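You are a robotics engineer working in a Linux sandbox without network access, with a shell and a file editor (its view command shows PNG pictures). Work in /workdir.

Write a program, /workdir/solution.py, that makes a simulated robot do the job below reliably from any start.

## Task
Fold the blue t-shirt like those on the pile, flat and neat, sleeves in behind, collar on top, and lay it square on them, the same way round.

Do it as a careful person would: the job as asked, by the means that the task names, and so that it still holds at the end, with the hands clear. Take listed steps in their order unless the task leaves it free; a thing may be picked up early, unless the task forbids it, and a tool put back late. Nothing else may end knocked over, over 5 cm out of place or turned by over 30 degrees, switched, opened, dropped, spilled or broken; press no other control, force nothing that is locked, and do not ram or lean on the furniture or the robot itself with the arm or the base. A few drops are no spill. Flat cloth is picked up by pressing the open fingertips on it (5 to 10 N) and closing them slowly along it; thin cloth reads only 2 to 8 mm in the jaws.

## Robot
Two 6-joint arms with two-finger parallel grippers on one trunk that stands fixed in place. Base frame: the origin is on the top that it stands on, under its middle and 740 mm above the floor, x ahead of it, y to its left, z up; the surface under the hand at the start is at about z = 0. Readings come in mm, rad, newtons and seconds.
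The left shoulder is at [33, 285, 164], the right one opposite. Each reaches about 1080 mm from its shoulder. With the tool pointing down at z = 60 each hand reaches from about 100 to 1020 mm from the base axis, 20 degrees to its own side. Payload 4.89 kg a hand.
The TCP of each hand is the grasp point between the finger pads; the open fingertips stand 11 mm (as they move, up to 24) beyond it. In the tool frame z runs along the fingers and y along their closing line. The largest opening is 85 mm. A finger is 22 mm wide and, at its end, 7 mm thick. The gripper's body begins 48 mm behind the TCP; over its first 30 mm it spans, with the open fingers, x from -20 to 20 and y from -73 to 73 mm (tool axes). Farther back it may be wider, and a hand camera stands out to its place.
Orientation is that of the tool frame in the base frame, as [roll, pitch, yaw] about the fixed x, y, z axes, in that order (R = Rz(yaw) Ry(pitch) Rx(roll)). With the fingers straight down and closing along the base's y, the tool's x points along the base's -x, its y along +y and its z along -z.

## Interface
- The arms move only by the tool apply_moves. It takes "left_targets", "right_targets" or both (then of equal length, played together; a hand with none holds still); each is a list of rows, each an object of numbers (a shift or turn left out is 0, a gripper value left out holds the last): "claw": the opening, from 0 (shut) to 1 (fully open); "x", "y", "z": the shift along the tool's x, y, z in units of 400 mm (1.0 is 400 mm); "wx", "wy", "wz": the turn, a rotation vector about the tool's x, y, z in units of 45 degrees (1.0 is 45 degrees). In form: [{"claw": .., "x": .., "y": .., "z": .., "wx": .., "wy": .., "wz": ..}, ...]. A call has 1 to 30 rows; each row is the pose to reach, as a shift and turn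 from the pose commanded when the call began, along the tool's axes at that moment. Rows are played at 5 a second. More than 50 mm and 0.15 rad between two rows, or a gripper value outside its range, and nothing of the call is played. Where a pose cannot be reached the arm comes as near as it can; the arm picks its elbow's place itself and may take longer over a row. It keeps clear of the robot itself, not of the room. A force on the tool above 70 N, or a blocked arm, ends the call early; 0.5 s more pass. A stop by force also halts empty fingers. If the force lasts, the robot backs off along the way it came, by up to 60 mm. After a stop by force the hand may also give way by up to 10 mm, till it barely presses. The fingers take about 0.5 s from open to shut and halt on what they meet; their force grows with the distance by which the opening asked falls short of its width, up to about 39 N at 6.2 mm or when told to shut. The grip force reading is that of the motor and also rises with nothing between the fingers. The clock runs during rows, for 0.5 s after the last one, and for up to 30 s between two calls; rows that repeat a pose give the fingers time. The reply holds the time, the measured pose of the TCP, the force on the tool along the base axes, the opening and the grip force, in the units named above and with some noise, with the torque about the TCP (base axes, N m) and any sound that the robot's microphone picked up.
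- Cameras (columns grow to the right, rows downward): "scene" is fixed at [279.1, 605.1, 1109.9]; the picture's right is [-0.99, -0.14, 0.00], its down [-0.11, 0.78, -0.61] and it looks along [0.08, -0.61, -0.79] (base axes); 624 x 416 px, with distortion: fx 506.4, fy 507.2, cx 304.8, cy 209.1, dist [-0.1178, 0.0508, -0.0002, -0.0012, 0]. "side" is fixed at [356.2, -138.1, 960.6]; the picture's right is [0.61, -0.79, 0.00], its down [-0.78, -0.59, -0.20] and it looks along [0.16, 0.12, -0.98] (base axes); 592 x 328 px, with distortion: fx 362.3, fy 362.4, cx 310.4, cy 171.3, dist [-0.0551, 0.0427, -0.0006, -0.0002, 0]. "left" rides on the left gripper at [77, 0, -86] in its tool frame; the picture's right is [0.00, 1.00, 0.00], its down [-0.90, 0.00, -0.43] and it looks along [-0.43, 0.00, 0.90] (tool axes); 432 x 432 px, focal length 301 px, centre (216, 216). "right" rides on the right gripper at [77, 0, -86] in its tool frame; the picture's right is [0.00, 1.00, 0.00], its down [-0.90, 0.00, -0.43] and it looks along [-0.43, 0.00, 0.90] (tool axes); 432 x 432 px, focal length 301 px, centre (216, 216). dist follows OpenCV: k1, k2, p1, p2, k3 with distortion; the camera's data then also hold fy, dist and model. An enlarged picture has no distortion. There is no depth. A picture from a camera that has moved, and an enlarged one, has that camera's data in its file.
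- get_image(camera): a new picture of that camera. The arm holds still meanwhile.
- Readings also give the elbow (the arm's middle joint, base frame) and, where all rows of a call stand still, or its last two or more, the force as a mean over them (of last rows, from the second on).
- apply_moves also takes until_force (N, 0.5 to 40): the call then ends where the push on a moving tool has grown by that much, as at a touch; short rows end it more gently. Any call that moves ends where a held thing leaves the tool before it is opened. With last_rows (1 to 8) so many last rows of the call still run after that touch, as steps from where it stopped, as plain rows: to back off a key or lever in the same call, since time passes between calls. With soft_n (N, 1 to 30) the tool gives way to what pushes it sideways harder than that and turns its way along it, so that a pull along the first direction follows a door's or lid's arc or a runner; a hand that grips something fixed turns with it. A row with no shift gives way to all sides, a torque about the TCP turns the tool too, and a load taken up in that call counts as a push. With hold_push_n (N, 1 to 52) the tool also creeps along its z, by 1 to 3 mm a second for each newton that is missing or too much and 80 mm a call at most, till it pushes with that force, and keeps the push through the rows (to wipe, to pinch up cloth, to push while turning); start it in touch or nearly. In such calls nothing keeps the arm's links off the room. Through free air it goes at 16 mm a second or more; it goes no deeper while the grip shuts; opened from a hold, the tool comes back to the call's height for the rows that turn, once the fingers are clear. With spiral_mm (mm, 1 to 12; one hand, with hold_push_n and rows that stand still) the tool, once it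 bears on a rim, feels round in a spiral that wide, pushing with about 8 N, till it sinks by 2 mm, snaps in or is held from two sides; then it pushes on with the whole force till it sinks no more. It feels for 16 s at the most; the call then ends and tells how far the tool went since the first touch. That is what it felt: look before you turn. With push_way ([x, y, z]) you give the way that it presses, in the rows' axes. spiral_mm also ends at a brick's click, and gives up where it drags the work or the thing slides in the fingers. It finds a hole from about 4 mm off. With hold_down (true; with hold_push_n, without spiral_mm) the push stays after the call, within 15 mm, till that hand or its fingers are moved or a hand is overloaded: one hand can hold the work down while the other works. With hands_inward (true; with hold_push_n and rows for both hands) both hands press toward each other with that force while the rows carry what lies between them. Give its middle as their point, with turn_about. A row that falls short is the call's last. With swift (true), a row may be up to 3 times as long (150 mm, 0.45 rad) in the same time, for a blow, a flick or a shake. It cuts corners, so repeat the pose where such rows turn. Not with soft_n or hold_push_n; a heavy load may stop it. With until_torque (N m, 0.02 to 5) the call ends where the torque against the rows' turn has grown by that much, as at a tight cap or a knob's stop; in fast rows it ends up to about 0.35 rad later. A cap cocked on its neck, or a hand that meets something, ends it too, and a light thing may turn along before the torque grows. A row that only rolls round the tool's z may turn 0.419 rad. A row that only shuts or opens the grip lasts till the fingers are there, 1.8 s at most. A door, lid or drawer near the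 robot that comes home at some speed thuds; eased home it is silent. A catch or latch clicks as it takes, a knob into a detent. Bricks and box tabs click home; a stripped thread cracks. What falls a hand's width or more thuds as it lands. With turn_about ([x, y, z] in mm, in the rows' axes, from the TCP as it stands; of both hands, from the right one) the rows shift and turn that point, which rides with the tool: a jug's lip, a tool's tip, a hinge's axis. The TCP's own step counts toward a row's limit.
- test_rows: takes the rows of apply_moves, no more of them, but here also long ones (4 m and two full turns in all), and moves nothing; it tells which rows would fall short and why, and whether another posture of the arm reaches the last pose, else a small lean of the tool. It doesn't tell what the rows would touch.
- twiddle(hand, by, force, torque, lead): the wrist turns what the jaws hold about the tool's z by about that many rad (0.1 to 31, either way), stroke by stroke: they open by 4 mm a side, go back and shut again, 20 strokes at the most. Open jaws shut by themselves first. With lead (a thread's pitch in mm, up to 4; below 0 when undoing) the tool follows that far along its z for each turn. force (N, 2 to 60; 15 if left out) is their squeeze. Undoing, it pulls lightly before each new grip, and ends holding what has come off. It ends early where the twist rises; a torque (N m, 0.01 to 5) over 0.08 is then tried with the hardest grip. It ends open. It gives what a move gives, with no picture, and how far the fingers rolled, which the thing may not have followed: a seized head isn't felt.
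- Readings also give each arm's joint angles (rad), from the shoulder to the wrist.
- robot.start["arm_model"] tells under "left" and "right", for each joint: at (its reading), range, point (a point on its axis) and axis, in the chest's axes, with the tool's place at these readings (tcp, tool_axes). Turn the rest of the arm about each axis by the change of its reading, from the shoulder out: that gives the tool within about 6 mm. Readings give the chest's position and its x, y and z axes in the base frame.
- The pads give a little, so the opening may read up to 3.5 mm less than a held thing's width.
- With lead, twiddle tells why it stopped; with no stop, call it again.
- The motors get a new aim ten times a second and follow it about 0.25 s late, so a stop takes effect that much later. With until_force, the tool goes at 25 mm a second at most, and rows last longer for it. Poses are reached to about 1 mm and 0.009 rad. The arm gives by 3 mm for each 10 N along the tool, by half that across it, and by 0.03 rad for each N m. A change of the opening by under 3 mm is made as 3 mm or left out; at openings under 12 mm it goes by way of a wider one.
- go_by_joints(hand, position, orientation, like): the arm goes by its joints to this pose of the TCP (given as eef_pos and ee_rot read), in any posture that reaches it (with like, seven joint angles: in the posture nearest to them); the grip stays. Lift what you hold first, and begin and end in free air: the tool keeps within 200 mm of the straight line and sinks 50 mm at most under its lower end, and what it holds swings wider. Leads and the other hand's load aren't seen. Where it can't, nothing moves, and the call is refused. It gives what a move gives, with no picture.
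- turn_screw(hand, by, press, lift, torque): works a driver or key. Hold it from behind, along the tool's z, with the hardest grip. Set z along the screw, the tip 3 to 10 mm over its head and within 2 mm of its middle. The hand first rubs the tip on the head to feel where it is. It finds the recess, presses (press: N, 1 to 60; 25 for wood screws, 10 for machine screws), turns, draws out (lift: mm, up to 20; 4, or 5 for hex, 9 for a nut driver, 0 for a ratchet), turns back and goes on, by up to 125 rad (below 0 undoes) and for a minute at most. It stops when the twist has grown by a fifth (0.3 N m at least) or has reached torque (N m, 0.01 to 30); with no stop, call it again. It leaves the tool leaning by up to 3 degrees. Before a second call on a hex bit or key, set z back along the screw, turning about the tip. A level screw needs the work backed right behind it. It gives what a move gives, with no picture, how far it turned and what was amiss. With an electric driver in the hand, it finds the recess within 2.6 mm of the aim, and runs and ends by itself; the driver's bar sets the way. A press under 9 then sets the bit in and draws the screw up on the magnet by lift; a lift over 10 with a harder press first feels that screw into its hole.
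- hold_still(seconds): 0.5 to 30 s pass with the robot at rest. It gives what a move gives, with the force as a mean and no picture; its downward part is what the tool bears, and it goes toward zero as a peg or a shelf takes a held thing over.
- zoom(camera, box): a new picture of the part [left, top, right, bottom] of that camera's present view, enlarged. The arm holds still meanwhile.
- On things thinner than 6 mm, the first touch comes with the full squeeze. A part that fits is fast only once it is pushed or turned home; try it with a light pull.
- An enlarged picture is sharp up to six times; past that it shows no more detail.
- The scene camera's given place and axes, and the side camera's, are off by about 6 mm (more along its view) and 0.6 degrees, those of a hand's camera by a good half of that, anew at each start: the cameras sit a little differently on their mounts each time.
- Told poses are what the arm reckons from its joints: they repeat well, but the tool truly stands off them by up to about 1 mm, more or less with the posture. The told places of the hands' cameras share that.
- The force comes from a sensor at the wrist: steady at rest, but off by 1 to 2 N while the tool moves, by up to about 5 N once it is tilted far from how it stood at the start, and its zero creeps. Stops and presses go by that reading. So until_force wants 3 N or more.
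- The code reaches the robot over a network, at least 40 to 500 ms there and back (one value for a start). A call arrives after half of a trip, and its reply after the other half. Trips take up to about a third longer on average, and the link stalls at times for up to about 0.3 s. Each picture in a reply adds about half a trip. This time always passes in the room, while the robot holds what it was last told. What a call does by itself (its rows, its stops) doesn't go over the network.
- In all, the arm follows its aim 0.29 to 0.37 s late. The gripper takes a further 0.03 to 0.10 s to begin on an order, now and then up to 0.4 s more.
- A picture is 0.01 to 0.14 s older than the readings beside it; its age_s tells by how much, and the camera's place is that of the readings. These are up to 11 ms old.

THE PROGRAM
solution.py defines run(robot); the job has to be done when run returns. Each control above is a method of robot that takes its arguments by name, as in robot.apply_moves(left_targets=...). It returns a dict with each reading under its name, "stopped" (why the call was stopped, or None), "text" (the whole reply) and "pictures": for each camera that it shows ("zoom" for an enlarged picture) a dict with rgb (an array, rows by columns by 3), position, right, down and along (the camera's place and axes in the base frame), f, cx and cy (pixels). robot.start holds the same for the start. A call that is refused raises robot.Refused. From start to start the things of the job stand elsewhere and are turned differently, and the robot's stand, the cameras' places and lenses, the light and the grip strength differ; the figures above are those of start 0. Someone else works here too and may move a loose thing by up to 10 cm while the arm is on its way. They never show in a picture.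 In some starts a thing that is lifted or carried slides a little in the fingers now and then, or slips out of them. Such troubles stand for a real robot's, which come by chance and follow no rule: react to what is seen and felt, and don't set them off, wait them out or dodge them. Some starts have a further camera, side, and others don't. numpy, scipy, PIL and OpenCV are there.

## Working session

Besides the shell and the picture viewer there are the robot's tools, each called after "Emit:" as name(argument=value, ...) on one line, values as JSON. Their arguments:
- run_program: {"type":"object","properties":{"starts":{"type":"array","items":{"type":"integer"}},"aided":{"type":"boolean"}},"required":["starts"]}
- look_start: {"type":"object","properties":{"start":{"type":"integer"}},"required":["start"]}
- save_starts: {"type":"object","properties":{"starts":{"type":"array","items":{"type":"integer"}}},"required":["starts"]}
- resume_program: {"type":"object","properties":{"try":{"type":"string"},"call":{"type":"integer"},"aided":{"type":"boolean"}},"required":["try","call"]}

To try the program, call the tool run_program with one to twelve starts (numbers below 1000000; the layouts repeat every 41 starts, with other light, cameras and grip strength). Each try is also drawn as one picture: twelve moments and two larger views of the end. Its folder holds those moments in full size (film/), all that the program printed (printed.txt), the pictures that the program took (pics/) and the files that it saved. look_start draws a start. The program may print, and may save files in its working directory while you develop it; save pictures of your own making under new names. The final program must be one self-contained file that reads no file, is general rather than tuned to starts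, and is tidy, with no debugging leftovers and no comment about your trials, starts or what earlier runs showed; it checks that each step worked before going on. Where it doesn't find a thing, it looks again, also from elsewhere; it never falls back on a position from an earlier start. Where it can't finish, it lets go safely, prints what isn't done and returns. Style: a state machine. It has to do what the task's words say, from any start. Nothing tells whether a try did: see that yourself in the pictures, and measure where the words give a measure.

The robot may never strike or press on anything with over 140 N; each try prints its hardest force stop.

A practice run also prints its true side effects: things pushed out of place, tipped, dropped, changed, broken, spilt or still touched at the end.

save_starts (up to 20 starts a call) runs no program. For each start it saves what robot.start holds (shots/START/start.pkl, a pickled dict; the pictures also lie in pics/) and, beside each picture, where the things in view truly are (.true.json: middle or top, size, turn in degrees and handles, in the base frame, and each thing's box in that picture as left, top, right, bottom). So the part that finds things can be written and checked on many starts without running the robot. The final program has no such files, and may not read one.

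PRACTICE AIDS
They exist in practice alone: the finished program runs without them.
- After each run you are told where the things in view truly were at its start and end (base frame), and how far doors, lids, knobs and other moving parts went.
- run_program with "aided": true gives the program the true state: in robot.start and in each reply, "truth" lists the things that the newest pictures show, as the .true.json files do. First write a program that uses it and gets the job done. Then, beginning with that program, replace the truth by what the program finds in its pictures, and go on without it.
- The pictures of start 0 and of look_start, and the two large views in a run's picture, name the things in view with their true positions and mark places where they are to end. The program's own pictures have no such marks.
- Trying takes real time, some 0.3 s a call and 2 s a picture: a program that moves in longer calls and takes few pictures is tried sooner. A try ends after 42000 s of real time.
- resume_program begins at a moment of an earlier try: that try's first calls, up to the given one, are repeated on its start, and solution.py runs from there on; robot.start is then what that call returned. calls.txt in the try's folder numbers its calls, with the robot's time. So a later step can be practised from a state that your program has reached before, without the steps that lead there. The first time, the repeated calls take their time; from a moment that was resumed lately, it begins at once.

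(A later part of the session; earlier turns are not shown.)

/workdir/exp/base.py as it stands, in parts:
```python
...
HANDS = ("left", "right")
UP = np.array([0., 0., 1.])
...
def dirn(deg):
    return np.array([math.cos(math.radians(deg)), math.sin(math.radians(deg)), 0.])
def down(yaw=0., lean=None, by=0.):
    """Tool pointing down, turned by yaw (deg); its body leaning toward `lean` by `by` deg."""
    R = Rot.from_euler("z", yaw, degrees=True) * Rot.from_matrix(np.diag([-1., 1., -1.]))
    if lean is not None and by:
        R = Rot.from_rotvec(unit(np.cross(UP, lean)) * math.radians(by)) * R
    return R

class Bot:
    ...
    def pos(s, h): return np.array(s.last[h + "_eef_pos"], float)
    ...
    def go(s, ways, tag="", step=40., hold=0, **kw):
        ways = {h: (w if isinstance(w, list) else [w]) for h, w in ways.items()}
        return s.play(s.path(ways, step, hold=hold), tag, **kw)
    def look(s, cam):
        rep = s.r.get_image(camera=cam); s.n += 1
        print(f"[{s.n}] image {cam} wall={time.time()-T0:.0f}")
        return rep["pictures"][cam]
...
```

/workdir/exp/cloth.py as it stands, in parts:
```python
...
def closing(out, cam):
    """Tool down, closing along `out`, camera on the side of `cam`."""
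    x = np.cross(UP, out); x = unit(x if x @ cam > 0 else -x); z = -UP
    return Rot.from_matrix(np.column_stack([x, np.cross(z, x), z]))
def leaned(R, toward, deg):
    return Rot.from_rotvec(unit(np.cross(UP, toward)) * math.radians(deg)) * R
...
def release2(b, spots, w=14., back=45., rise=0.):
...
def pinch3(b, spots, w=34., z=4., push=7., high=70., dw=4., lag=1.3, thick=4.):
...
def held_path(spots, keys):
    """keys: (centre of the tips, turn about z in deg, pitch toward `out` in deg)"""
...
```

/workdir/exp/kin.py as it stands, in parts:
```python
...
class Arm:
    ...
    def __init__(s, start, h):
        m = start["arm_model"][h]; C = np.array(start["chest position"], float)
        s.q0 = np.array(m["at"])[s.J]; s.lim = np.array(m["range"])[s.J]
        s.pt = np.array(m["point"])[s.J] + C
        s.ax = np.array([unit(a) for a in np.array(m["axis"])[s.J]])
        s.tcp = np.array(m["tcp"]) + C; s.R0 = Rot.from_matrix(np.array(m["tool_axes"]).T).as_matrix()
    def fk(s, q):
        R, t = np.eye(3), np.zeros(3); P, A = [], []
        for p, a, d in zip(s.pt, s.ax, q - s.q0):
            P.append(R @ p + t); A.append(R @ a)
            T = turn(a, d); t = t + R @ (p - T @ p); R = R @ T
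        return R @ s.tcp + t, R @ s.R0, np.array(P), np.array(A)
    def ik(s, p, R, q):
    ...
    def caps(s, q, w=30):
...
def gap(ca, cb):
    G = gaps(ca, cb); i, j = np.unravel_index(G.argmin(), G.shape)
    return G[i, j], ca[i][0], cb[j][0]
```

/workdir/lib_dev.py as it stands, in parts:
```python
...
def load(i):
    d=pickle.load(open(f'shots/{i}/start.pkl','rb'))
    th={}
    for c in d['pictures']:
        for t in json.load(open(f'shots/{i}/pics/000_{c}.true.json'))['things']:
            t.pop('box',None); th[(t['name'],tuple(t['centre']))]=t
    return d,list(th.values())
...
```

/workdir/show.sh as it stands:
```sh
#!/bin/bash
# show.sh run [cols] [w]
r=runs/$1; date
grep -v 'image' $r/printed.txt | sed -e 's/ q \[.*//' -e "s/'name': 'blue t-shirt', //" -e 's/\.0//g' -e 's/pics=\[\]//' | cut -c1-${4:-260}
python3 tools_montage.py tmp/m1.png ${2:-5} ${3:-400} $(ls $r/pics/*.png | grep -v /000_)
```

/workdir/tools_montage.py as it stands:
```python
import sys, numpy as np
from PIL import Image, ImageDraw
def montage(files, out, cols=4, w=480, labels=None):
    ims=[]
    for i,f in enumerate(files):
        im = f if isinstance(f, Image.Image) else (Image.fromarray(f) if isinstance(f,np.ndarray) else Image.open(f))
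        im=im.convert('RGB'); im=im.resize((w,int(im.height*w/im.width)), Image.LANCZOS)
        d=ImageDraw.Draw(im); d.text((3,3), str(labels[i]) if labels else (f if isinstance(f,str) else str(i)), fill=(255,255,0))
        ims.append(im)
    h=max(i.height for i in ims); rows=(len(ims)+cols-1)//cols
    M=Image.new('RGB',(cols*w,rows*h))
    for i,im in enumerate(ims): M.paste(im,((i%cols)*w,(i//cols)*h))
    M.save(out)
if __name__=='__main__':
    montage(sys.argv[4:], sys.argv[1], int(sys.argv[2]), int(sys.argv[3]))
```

View /workdir/tmp/m2.png

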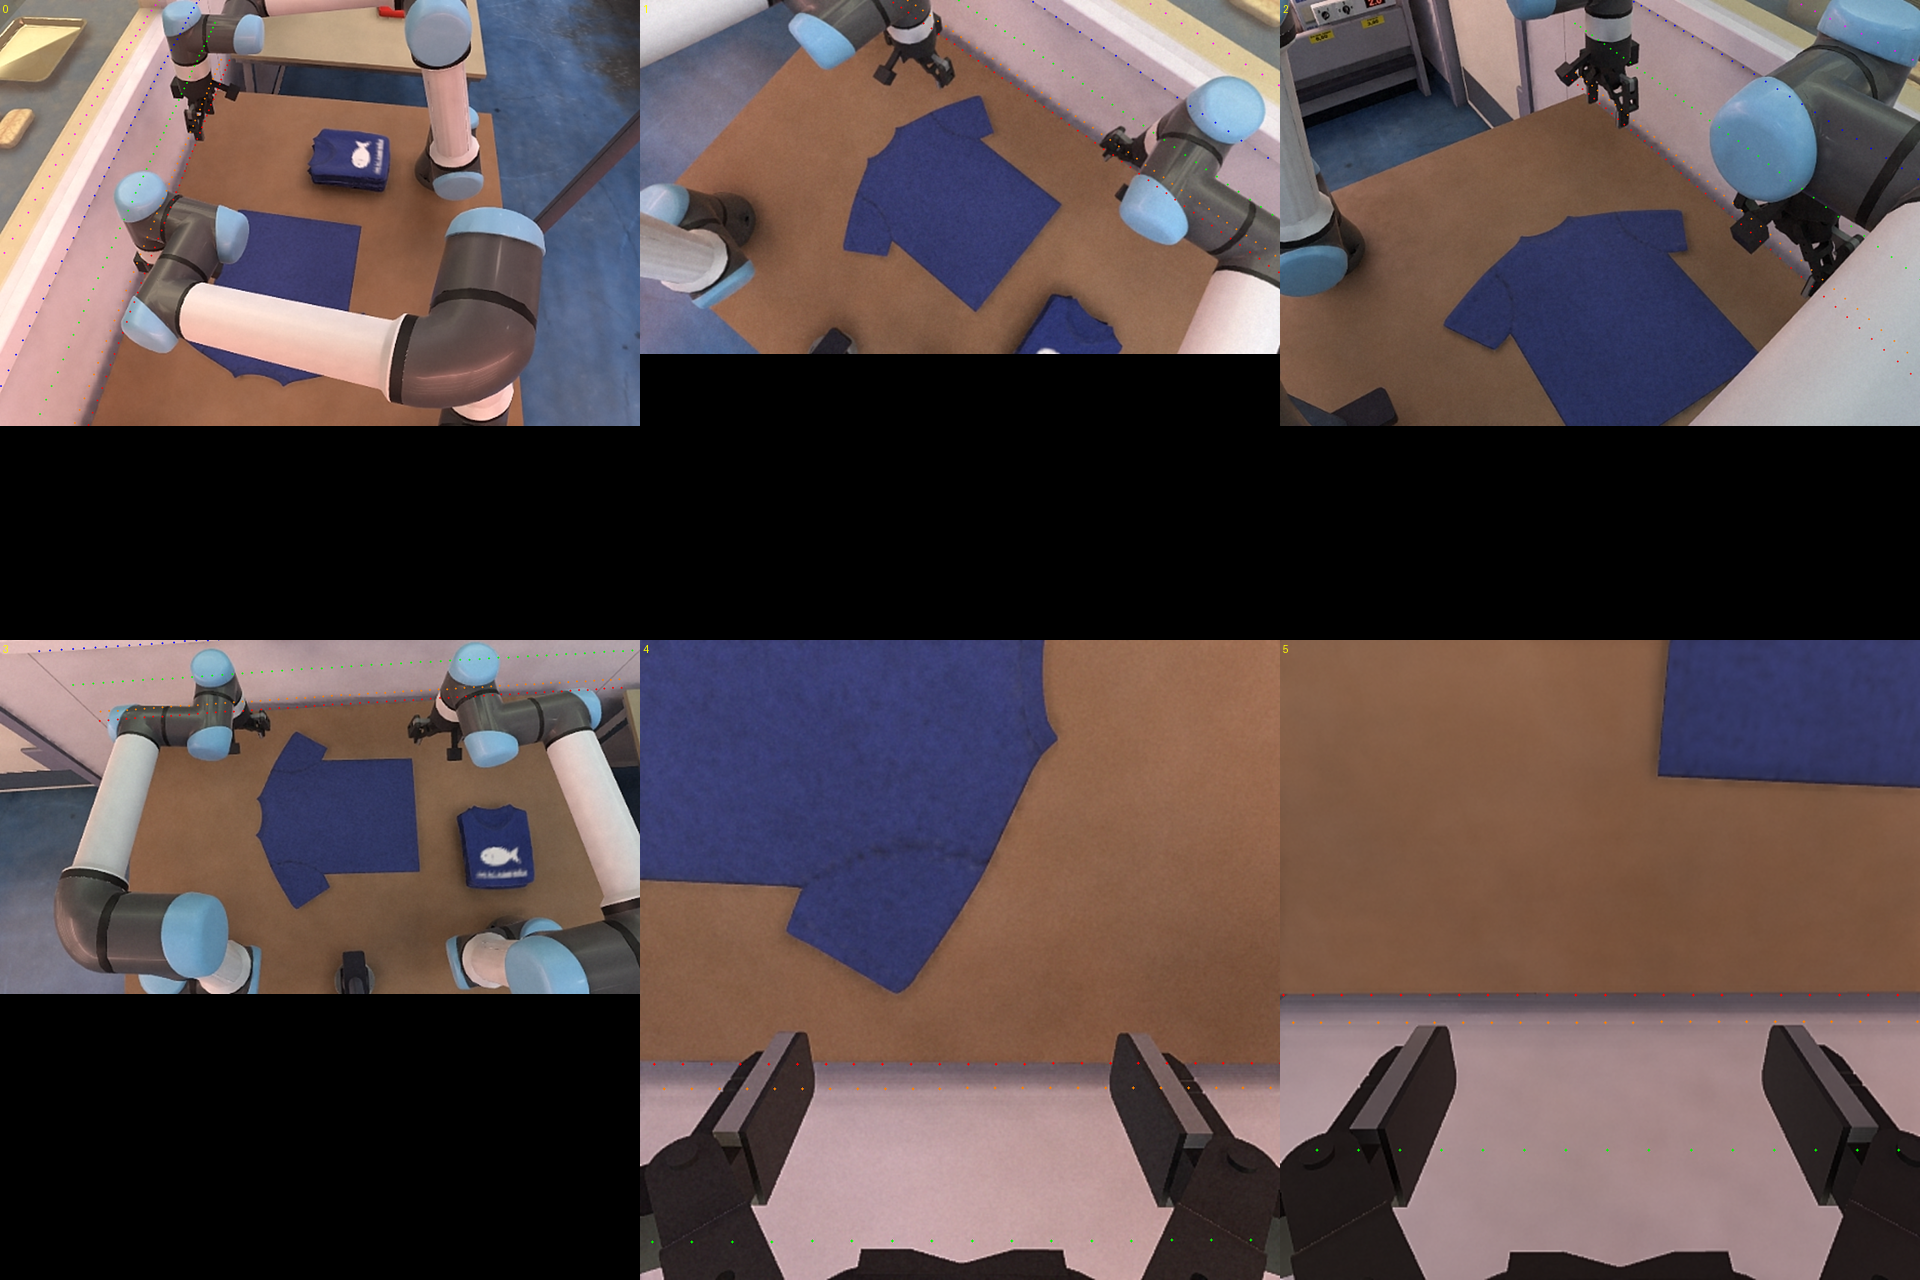

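```bash
cd /workdir; cat >> exp/cloth.py <<'E'
def carry_keys(c, U, P, D, L=175., pitch=45., ahead=15., grip=48., h_end=18.):
    """c: middle of the two grips; cloth runs from it along -U. P, D: pile top middle and collar direction."""
    rot = (math.degrees(math.atan2(D[1], D[0]) - math.atan2(-U[1], -U[0])) + 180) % 360 - 180
    lift = [(c - U * L * (1 - math.cos(t)) + UP * (5 + L * .95 * math.sin(t)), 0, -pitch * .5 * t / (math.pi / 2)) for t in np.linspace(.15, math.pi / 2, 10)]
    top = c - U * L + UP * (P[2] + L + 40)
    lift += [(top, 0, -pitch * .5)]
    foot = P - D * (118 - ahead); over = foot + UP * (L + 35)
    mid = P + D * 40 + UP * (L + 40)
    carry = [(top + (mid - top) * f, rot * f, -pitch * (.5 + .5 * f)) for f in np.linspace(.1, 1, 10)]
    carry += [(mid + (over - mid) * f, rot, -pitch) for f in (.33, .66, 1)]
    end = P + D * (112 - grip) + UP * h_end
    lay = [(foot + (end - foot) * (.5 * (1 - math.cos(t)) + .5 * math.sin(t)) + UP * (L + 5) * (.5 * math.cos(t) + .5 * (1 - math.sin(t))), rot, -pitch) for t in np.linspace(0, math.pi / 2, 14)]
    return lift, carry, lay
E
cat > tmp/pl.py <<'E'
import pickle
exec(open('exp/base.py').read());exec(open('exp/cloth.py').read());exec(open('exp/kin.py').read())
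start=pickle.load(open('shots/0/start.pkl','rb'))
arms={h:Arm(start,h) for h in HANDS}
def reach(h,p,R,q):
    x,M,_,_=arms[h].fk(q);Ra=Rot.from_matrix(M);wv=(Ra.inv()*R).as_rotvec()
    n=int(max(np.linalg.norm(p-x)/60,np.linalg.norm(wv)/.3))+1
    for f in np.arange(1,n+1)/n:
        q=arms[h].ik(x+(p-x)*f,Ra*Rot.from_rotvec(wv*f),q)
        if q is None: return None
    return q
def check(ways,verbose=False):
    q={h:arms[h].q0 for h in HANDS};worst={}
    for i in range(len(ways['left'])):
        for h in HANDS:
            q[h]=reach(h,ways[h][i][0],ways[h][i][1],q[h])
            if q[h] is None: return f'noik {h} {i}'
        C={h:arms[h].caps(q[h],10) for h in HANDS}
        v={'pair':gap(C['left'],C['right'])}
        for h in HANDS:
            v['self'+h[0]]=gap(C[h][5:],C[h][:3]); m=np.minimum(q[h]-arms[h].lim[:,0],arms[h].lim[:,1]-q[h]); v['lim'+h[0]]=(np.degrees(m.min()),int(m.argmin()))
        v['post']=gap(C['left'][2:]+C['right'][2:],[('post',np.array([0,0,0.]),np.array([0,0,900.]),10)])
        for k,x in v.items():
            if k not in worst or x[0]<worst[k][0]: worst[k]=(round(x[0]),)+x[1:]+(i,)
    return worst
if __name__=='__main__':
  O = np.array([436.5, -207, 0]); U = dirn(87.6); V = dirn(177.6)
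  at = lambda u, v: O + U * u + V * v
  for ll,lr,pitch in [(14,8,45),(20,0,45),(14,8,55),(10,0,45),(20,5,35)]:
    Rl = leaned(closing(U, V), -V, ll); Rr = leaned(closing(U, V), V, lr)
    spots = {"left": (at(420, -66), U, Rl), "right": (at(420, 72), U, Rr)}
    a,b_,c=carry_keys(at(420,3),U,np.array([326,-408,62.]),dirn(-2),pitch=pitch)
    print(ll,lr,pitch,check(held_path(spots,a+b_+c)))
E
python3 tmp/pl.py
```

```text
14 8 45 noik left 15
20 0 45 noik left 15
14 8 55 noik left 14
10 0 45 noik left 15
20 5 35 {'pair': (45, 'finger', 'shoulder', 24), 'selfl': (271, 'w2', 'upper', 0), 'liml': (25, 2, 17), 'selfr': (113, 'finger', 'shoulder', 24), 'limr': (42, 2, 27), 'post': (94, 'elbow', 'post', 0)}
```

```bash
cd /workdir; cat > exp/kin2.py <<'E'
def norm(v):
    return v / np.linalg.norm(v, axis=-1, keepdims=True)

def dot(a, b):
    return (a * b).sum(-1)

class Arm2:
    """Closed-form model of one arm (elbow up), for many tool poses at once."""
    RADII = np.array([62, 62, 50, 55, 40, 41, 41, 42, 30, 28, 14.])
    NAMES = "base shoulder upper elbow fore w1 w2 w3 knuckle cam finger".split()

    def __init__(self, start, hand):
        m = start["arm_model"][hand]
        base, sh, _, el, w1, w2, flange = np.array(m["point"]) + start["chest position"]
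        self.base = base
        self.side = -1. if hand == "left" else 1.
        n = norm(sh - base)
        flat = lambda v: np.linalg.norm(v - n * (v @ n))
        self.out_sh, self.out_el, self.out_w = (sh - base) @ n, (el - base) @ n, (w2 - base) @ n
        self.upper, self.fore = flat(el - sh), flat(w1 - el)
        self.bend = m["range"][3][1]
        self.roll = m["range"][6][1]
        self.wrist, self.tool = 100., 242.

    def solve(self, p, M):
        x, y, z = M[:, :, 0], M[:, :, 1], M[:, :, 2]
        w3 = p - self.tool * z
        d = (w3 - self.base) * [1, 1, 0]
        rho = np.linalg.norm(d, axis=1)
        az = np.arctan2(d[:, 1], d[:, 0]) - self.side * np.arcsin(np.minimum(self.out_w / rho, 1))
        e = np.column_stack([np.cos(az), np.sin(az), 0 * az])
        n = self.side * np.cross(UP, e)
        r = norm(np.cross(z, n)) * self.side
        w2 = w3 - self.wrist * r
        span = w2 - self.base - self.out_w * n
        s = np.linalg.norm(span, axis=1)
        a = (s * s + self.upper ** 2 - self.fore ** 2) / (2 * s)
        t = span / s[:, None]
        up = np.cross(t, n) * self.side
        elbow = self.base + t * a[:, None] + up * np.sqrt(np.maximum(self.upper ** 2 - a * a, 0))[:, None]
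        w1 = self.base + span + self.out_el * n
        roll = np.arctan2(dot(np.cross(r, -x), -z), dot(r, -x))
        shortest = math.sqrt(self.upper ** 2 + self.fore ** 2 + 2 * self.upper * self.fore * math.cos(self.bend))
        room = np.column_stack([self.upper + self.fore - 8 - s, s - shortest, rho - self.out_w - 25,
                                (self.roll - np.abs(np.unwrap(roll))) * 200])
        B = np.broadcast_to(self.base, p.shape); sh = B + self.out_sh * n; el = elbow + self.out_el * n
        links = [(B - 110 * UP, B + 15 * UP), (B + 38 * n, sh + 15 * n), (sh, elbow + self.out_sh * n),
                 (el + 20 * n, el + 140 * n), (el, w1), (w1 - 20 * n, w2), (w2 - 20 * r, w3), (w3 - 20 * z, p - 100 * z),
                 (p - 72 * z - 40 * y, p - 72 * z + 40 * y), (p + 80 * x - 88 * z, p + 45 * x - 115 * z), (p - 50 * z, p + 10 * z)]
        return np.array(links).transpose(2, 0, 1, 3), room, roll, el

def link_gaps(A, ra, B, rb):
    """Gaps between two sets of capsules, (..., links, 2, 3) each."""
    a0, b0 = A[..., :, None, 0, :], B[..., None, :, 0, :]
    d1, d2, r = A[..., :, None, 1, :] - a0, B[..., None, :, 1, :] - b0, a0 - b0
    a, e, f, c, b = dot(d1, d1), dot(d2, d2), dot(d2, r), dot(d1, r), dot(d1, d2)
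    s = np.clip((b * f - c * e) / np.maximum(a * e - b * b, 1e-6), 0, 1)
    t = np.clip((b * s + f) / e, 0, 1)
    s = np.clip((b * t - c) / a, 0, 1)
    return np.linalg.norm(r + d1 * s[..., None] - d2 * t[..., None], axis=-1) - ra[:, None] - rb

def report(arms, ways):
    L = {}; out = {}; N = Arm2.NAMES; Rr = Arm2.RADII
    for h, w in ways.items():
        L[h], room, roll, _ = arms[h].solve(np.array([k[0] for k in w]), np.array([k[1].as_matrix() for k in w]))
        for j, nm in enumerate(["far", "near", "axis", "roll"]): out[h[0] + nm] = (round(room[:, j].min()), int(room[:, j].argmin()))
        G = link_gaps(L[h][:, 5:], Rr[5:], L[h][:, :3], Rr[:3]); i, a, b = np.unravel_index(G.argmin(), G.shape); out[h[0] + "self"] = (round(G.min()), int(i), N[5 + a], N[b])
        G = link_gaps(L[h][:, 2:], Rr[2:], np.array([[[0, 0, 0], [0, 0, 900.]]]), np.array([15.])); i, a, b = np.unravel_index(G.argmin(), G.shape); out[h[0] + "post"] = (round(G.min()), int(i), N[2 + a])
    if len(L) == 2:
        G = link_gaps(L["left"], Rr, L["right"], Rr); i, a, b = np.unravel_index(G.argmin(), G.shape); out["pair"] = (round(G.min()), int(i), N[a], N[b])
    return {k: v for k, v in out.items() if v[0] < 50}
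E
cat > tmp/pl2.py <<'E'
exec(open('tmp/pl.py').read().split("if __name__")[0]);exec(open('exp/kin2.py').read())
A2={h:Arm2(start,h) for h in HANDS}
rng=np.random.default_rng(1)
for h in HANDS:
    for i in range(3):
        p=np.array([rng.uniform(300,600),rng.uniform(-200,200),rng.uniform(30,300)]);R=down(rng.uniform(-90,90),dirn(rng.uniform(0,360)),30)
        q=reach(h,p,R,arms[h].q0); x,M,P,A=arms[h].fk(q)
        L,room,roll,el=A2[h].solve(p[None],R.as_matrix()[None]); print(h,np.round(el[0]-P[2],1),round(q[5],3),round(roll[0],3))
O = np.array([436.5, -207, 0]); U = dirn(87.6); V = dirn(177.6)
at = lambda u, v: O + U * u + V * v
for ll,lr,pl,pr in [(14,8,30,45),(20,0,35,45),(20,5,35,35),(20,5,30,40),(15,5,30,30)]:
    Rl = leaned(closing(U, V), -V, ll); Rr = leaned(closing(U, V), V, lr)
    spots = {"left": (at(420, -66), U, Rl), "right": (at(420, 72), U, Rr)}
    ways={h:held_path(spots,sum(carry_keys(at(420,3),U,np.array([326,-408,62.]),dirn(-2),pitch=pp),[]))[h] for h,pp in zip(HANDS,(pl,pr))}
    print(ll,lr,pl,pr,report(A2,ways))
E
python3 tmp/pl2.py
```

```text
left [-0. -0.  0.] 1.443 1.443
left [ 0.1 -0.  -0. ] 0.364 0.364
left [ 0.  0. -0.] 1.313 1.312
right [ 0.1  0.  -0. ] 1.564 -1.564
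right [ 0. -0. -0.] -1.295 1.295
right [ 0.  0. -0.] 1.432 -1.432
14 8 30 45 {'lfar': (8, 20), 'pair': (35, 0, 'cam', 'w3')}
20 0 35 45 {'lfar': (14, 17), 'pair': (31, 0, 'cam', 'w3')}
20 5 35 35 {'lfar': (14, 17), 'pair': (42, 6, 'cam', 'w3')}
20 5 30 40 {'lfar': (30, 17), 'pair': (42, 0, 'cam', 'w3')}
15 5 30 30 {'lfar': (13, 19), 'pair': (31, 18, 'cam', 'w3')}
```

```bash
cd /workdir; cat > exp/e4.py <<'E'
def run(robot):
    b = Bot(robot)
    O = np.array([436.5, -207, 0]); U = dirn(87.6); V = dirn(177.6)
    at = lambda u, v: O + U * u + V * v
    Rl = leaned(closing(U, V), -V, 18); Rr = leaned(closing(U, V), V, 5)
    b.go({"left": ([560, 230, 200], down(0), 30), "right": ([330, -50, 200], down(0), 30)}, "pre", step=48)
    spots = {"left": (at(424, -72), U, Rl), "right": (at(424, 74), U, Rr)}
    pinch3(b, spots, w=46, z=14, thick=7, dw=5)
    b.look("left"); b.look("right")
    P = np.array([326, -408, 62.]); D = dirn(-2)
    keys = {h: carry_keys(at(424, 1), U, P, D, pitch=pp, L=172) for h, pp in zip(HANDS, (30, 40))}
    ways = lambda i: {h: held_path(spots, keys[h][i])[h] for h in HANDS}
    b.go(ways(0), "lift", step=32)
    b.look("left"); b.look("side")
    b.go(ways(1), "carry", step=45)
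    b.look("left"); b.look("right")
    w = ways(2)
    b.go({h: w[h][:7] for h in w}, "lay", step=30)
    b.look("left"); b.look("right")
    b.go({h: w[h][7:] for h in w}, "lay", step=30)
    b.look("left"); b.look("right")
    release2(b, {h: (None, -D, None) for h in spots}, w=24, back=55, rise=10)
    b.go({"left": (b.pos("left") + [0, 200, 60], None, 85), "right": (P + UP * 200 + D * 60, down(0, X, 25), 85)}, "view", step=48)
    b.go({"left": ([480, -150, 130], down(90, Y, 40), 85)}, "view", step=48)
    b.look("right"); b.look("left"); robot.zoom(camera="scene", box=[280, 100, 420, 200])
E
cat exp/base.py exp/cloth.py exp/e4.py > solution.py
```

```text
(no output)
```

Emit:
resume_program(try="runs/010_start0", call=41, aided=true)

```text
start 0: the program ran to its end; ended at 109 s after 25 calls; force stops 0; side effects: none; picture: runs/011_start0/film.png
truly, at the start (base frame, mm): blue t-shirt middle [446.0, 24.0, 2.0], its own corners (two of the hem, then the upper outer ends) [[603.0, -214.0, 2.0], [270.0, -200.0, 2.0], [199.0, 149.0, 3.0], [703.0, 128.0, 3.0]], the middle of its top edge [455.0, 227.0, 2.0], 100% lying open; folded blue t-shirt middle [324.0, -409.0, 52.0], turned -92.0 degrees; folded blue t-shirt middle [330.0, -404.0, 31.0], turned -90.0 degrees
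truly, at the end (base frame, mm): blue t-shirt middle [307.0, -408.0, 80.0], its own corners (two of the hem, then the upper outer ends) [[404.0, -371.0, 80.0], [407.0, -457.0, 78.0], [322.0, -379.0, 82.0], [291.0, -447.0, 85.0]], the middle of its top edge [391.0, -396.0, 74.0], 26% lying open; folded blue t-shirt middle [324.0, -409.0, 52.0], turned -92.0 degrees; folded blue t-shirt middle [330.0, -404.0, 31.0], turned -90.0 degrees; folded blue t-shirt middle [324.0, -412.0, 10.0], turned -93.0 degrees
1, 0.913, 0.0, 0.942, 1.707, 0.984, 2.386]
     right [402.8, -485.3, 98.7] F [0.6, 1.0, 0.6] open 3.8 38.5 q [-0.45, 0.223, 0.0, 1.981, 1.52, 1.752, -1.888]
     truth {'name': 'blue t-shirt', 'centre': [309.0, -408.0, 82.0], 'corners': [[391.0, -504.0, 92.0], [399.0, -311.0, 86.0], [240.0, -315.0, 84.0], [227.0, -493.0, 70.0]], 'top_z': 111.0, 'own_corners': [[383.0, -361.0, 96.0], [384.0, -467.0, 89.0], [325.0, -380.0, 82.0], [295.0, -448.0, 86.0]], 'lies_open': 0.23, 'neck': [383.0, -396.0, 95.0]}
[18] image left wall=723
[19] image right wall=730
[20] release t=102.8 wall=775 stop=None pics=[]
     left [450.6, -332.5, 175.3] F [1.8, -1.1, -2.4] open 24.1 0.1 q [0.771, 0.963, 0.0, 0.644, 1.436, 0.991, 2.342]
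     right [449.0, -487.1, 175.3] F [1.1, 0.5, 0.6] open 24.1 0.0 q [-0.415, 0.23, 0.0, 1.745, 1.288, 1.731, -1.862]
     truth {'name': 'blue t-shirt', 'centre': [307.0, -408.0, 80.0], 'corners': [[421.0, -321.0, 67.0], [236.0, -314.0, 78.0], [224.0, -493.0, 79.0], [411.0, -507.0, 68.0]], 'top_z': 108.0, 'own_corners': [[404.0, -371.0, 80.0], [407.0, -457.0, 78.0], [322.0, -379.0, 82.0], [291.0, -447.0, 85.0]], 'lies_open': 0.26, 'neck': [391.0, -396.0, 74.0]}
[21] view t=106.1 wall=778 stop=None pics=[]
     left [450.8, -132.1, 235.2] F [1.9, -1.6, -1.7] open 85.0 0.1 q [0.565, 0.506, 0.0, 1.248, 1.456, 1.037, 2.105]
     right [387.0, -410.4, 262.2] F [0.4, 0.0, -0.2] open 85.0 0.0 q [-0.297, -0.166, 0.0, 1.892, 1.304, 1.691, -0.274]
     truth {'name': 'blue t-shirt', 'centre': [307.0, -408.0, 80.0], 'corners': [[421.0, -321.0, 67.0], [236.0, -314.0, 78.0], [224.0, -493.0, 79.0], [411.0, -507.0, 68.0]], 'top_z': 108.0, 'own_corners': [[404.0, -371.0, 80.0], [407.0, -457.0, 78.0], [322.0, -379.0, 82.0], [291.0, -447.0, 85.0]], 'lies_open': 0.26, 'neck': [391.0, -396.0, 74.0]}
[22] view t=108.2 wall=779 stop=None pics=[]
     left [480.3, -150.2, 130.1] F [0.6, 0.1, -0.5] open 85.0 0.0 q [0.552, 0.478, 0.0, 1.838, 2.726, 0.995, 2.239]
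     right [387.0, -410.4, 262.2] F [0.6, 0.1, 0.1] open 85.0 0.0 q [-0.298, -0.166, 0.0, 1.892, 1.304, 1.691, -0.274]
     truth {'name': 'blue t-shirt', 'centre': [307.0, -408.0, 80.0], 'corners': [[421.0, -321.0, 67.0], [236.0, -314.0, 78.0], [224.0, -493.0, 79.0], [411.0, -507.0, 68.0]], 'top_z': 108.0, 'own_corners': [[404.0, -371.0, 80.0], [407.0, -457.0, 78.0], [322.0, -379.0, 82.0], [291.0, -447.0, 85.0]], 'lies_open': 0.26, 'neck': [391.0, -396.0, 74.0]}
[23] image right wall=780
[24] image left wall=781
```

```bash
cd /workdir && ./show.sh 011_start0 | tail -60; ls runs/011_start0 runs/011_start0/pics runs/011_start0/film; nproc; free -g
```

```text
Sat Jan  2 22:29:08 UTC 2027
[1] pre t=71.8 wall=280 stop=None 
     left [559.7, 230, 200.1] F [-0.9, -0.3, -0.1] open 30.4 0.1
     right [330.8, -50.2, 199.6] F [-0.4, -0.6, 0.3] open 30.4 0.2
     truth {'centre': [448, 143, 12], 'corners': [[539, 254, 5], [357, 252, 6], [356, 49, 6], [534, 44, 19]], 'top_z': 36, 'own_corners': [[491, 241, 15], [411, 244, 7], [486, 167, 17], [419, 165, 16]], 'lies_open': 0.28, 'neck': [458, 259, 2]}
[2] over t=74.1 wall=282 stop=None 
     left [534.2, 236.3, 89.3] F [0.6, -0.3, -0.6] open 46.5 0
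     right [378.4, 242.8, 91.3] F [-0.5, -0.6, 0.6] open 46.5 0.3
     truth {'centre': [448, 143, 12], 'corners': [[539, 254, 5], [357, 252, 6], [356, 49, 6], [534, 44, 19]], 'top_z': 36, 'own_corners': [[491, 241, 15], [411, 244, 7], [486, 167, 17], [419, 165, 16]], 'lies_open': 0.28, 'neck': [458, 259, 2]}
[3] down t=75.6 wall=292 stop=None 
     left [533.2, 237, 34.5] F [0.4, -1, 0.1] open 46.5 0.5
     right [379.6, 243.2, 35.8] F [-0.9, -0.3, 0.8] open 46.5 0.2
     truth {'centre': [448, 143, 11], 'corners': [[539, 253, 6], [357, 252, 6], [356, 49, 6], [534, 44, 19]], 'top_z': 36, 'own_corners': [[492, 242, 16], [411, 244, 7], [486, 167, 17], [419, 165, 16]], 'lies_open': 0.29, 'neck': [458, 259, 2]}
[4] press t=77 wall=316 stop=None 
     left [532.3, 236.8, 30.8] F [1.2, -0.4, 3.5] open 46.5 0.4
     right [380.1, 243.1, 31] F [-0.7, -0.4, 2.5] open 46.5 0.8
     truth {'centre': [449, 143, 11], 'corners': [[537, 253, 7], [358, 251, 4], [356, 50, 7], [534, 45, 19]], 'top_z': 36, 'own_corners': [[493, 241, 17], [411, 245, 6], [486, 168, 17], [419, 165, 16]], 'lies_open': 0.28, 'neck': [458, 260, 2]}
[5] pinch t=81.1 wall=403 stop=None 
     left [532.3, 217.1, 32.7] F [-0.1, 1.6, 8.5] open 4.9 24.6
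     right [379.5, 224.7, 32.5] F [-0.6, 0.9, 6.6] open 3.8 38.7
     truth {'centre': [450, 145, 11], 'corners': [[551, 216, 18], [375, 248, 9], [358, 53, 6], [536, 50, 18]], 'top_z': 36, 'own_corners': [[507, 236, 18], [401, 235, 6], [486, 171, 17], [420, 167, 17]], 'lies_open': 0.26, 'neck': [464, 249, 10]}
[8] lift t=85.6 wall=479 stop=None 
     left [526.5, 35.6, 292.6] F [-0.6, -0.8, -2.1] open 3.8 38.8
     right [370.5, 39.9, 294] F [-0.1, 0.5, -0.6] open 3.8 38.3
     truth {'centre': [443, 40, 178], 'corners': [[530, 57, 153], [353, 58, 232], [355, 0, 107], [534, 0, 150]], 'top_z': 289, 'own_corners': [[493, 58, 273], [390, 60, 270], [480, 34, 194], [409, 39, 186]], 'lies_open': 0.11, 'neck': [459, 82, 269]}
[11] carry t=92.6 wall=593 stop=None 
     left [237.8, -324, 287] F [1.9, -1.6, -2.2] open 3.8 38.1
     right [234.8, -479.8, 286.3] F [1.5, 0.7, 0] open 3.8 38.8
     truth {'centre': [224, -405, 174], 'corners': [[286, -334, 117], [232, -304, 274], [199, -488, 180], [249, -495, 100]], 'top_z': 284, 'own_corners': [[209, -357, 270], [208, -460, 271], [231, -370, 195], [220, -439, 180]], 'lies_open': 0.1, 'neck': [180, 
[14] lay t=95.9 wall=653 stop=None 
     left [313.3, -326.6, 186.3] F [1.5, -1.3, -1.7] open 3.8 38.8
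     right [311.9, -482.4, 184.5] F [0.8, 0.8, 0.5] open 3.8 39.1
     truth {'centre': [258, -405, 102], 'corners': [[312, -310, 112], [212, -311, 91], [188, -493, 89], [300, -501, 178]], 'top_z': 188, 'own_corners': [[284, -359, 169], [286, -463, 171], [279, -376, 98], [244, -442, 97]], 'lies_open': 0.16, 'neck': [256, -39
[17] lay t=99 wall=717 stop=None 
     left [404.9, -331.1, 99.8] F [0.7, -1.6, -0.7] open 3.8 39.1
     right [402.8, -485.3, 98.7] F [0.6, 1, 0.6] open 3.8 38.5
     truth {'centre': [309, -408, 82], 'corners': [[391, -504, 92], [399, -311, 86], [240, -315, 84], [227, -493, 70]], 'top_z': 111, 'own_corners': [[383, -361, 96], [384, -467, 89], [325, -380, 82], [295, -448, 86]], 'lies_open': 0.23, 'neck': [383, -396, 95
[20] release t=102.8 wall=775 stop=None 
     left [450.6, -332.5, 175.3] F [1.8, -1.1, -2.4] open 24.1 0.1
     right [449, -487.1, 175.3] F [1.1, 0.5, 0.6] open 24.1 0
     truth {'centre': [307, -408, 80], 'corners': [[421, -321, 67], [236, -314, 78], [224, -493, 79], [411, -507, 68]], 'top_z': 108, 'own_corners': [[404, -371, 80], [407, -457, 78], [322, -379, 82], [291, -447, 85]], 'lies_open': 0.26, 'neck': [391, -396, 74
[21] view t=106.1 wall=778 stop=None 
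     left [450.8, -132.1, 235.2] F [1.9, -1.6, -1.7] open 85 0.1
     right [387, -410.4, 262.2] F [0.4, 0, -0.2] open 85 0
     truth {'centre': [307, -408, 80], 'corners': [[421, -321, 67], [236, -314, 78], [224, -493, 79], [411, -507, 68]], 'top_z': 108, 'own_corners': [[404, -371, 80], [407, -457, 78], [322, -379, 82], [291, -447, 85]], 'lies_open': 0.26, 'neck': [391, -396, 74
[22] view t=108.2 wall=779 stop=None 
     left [480.3, -150.2, 130.1] F [0.6, 0.1, -0.5] open 85 0
     right [387, -410.4, 262.2] F [0.6, 0.1, 0.1] open 85 0
     truth {'centre': [307, -408, 80], 'corners': [[421, -321, 67], [236, -314, 78], [224, -493, 79], [411, -507, 68]], 'top_z': 108, 'own_corners': [[404, -371, 80], [407, -457, 78], [322, -379, 82], [291, -447, 85]], 'lies_open': 0.26, 'neck': [391, -396, 74
runs/011_start0:
calls.txt
film
film.png
pics
printed.txt
solution.py

runs/011_start0/film:
00_44s.png
01_50s.png
02_56s.png
03_61s.png
04_69s.png
05_74s.png
06_81s.png
07_86s.png
08_93s.png
09_99s.png
10_106s.png
11_109s.png

runs/011_start0/pics:
054_left.json
054_left.png
062_left.json
062_left.png
063_right.json
063_right.png
065_left.json
065_left.png
066_side.json
066_side.png
070_left.json
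070_left.png
071_right.json
071_right.png
073_left.json
073_left.png
074_right.json
074_right.png
077_left.json
077_left.png
078_right.json
078_right.png
083_right.json
083_right.png
084_left.json
084_left.png
085_zoom.json
085_zoom.png
2
               total        used        free      shared  buff/cache   available
Mem:               3           0           3           0           0           3
Swap:              0           0           0
```

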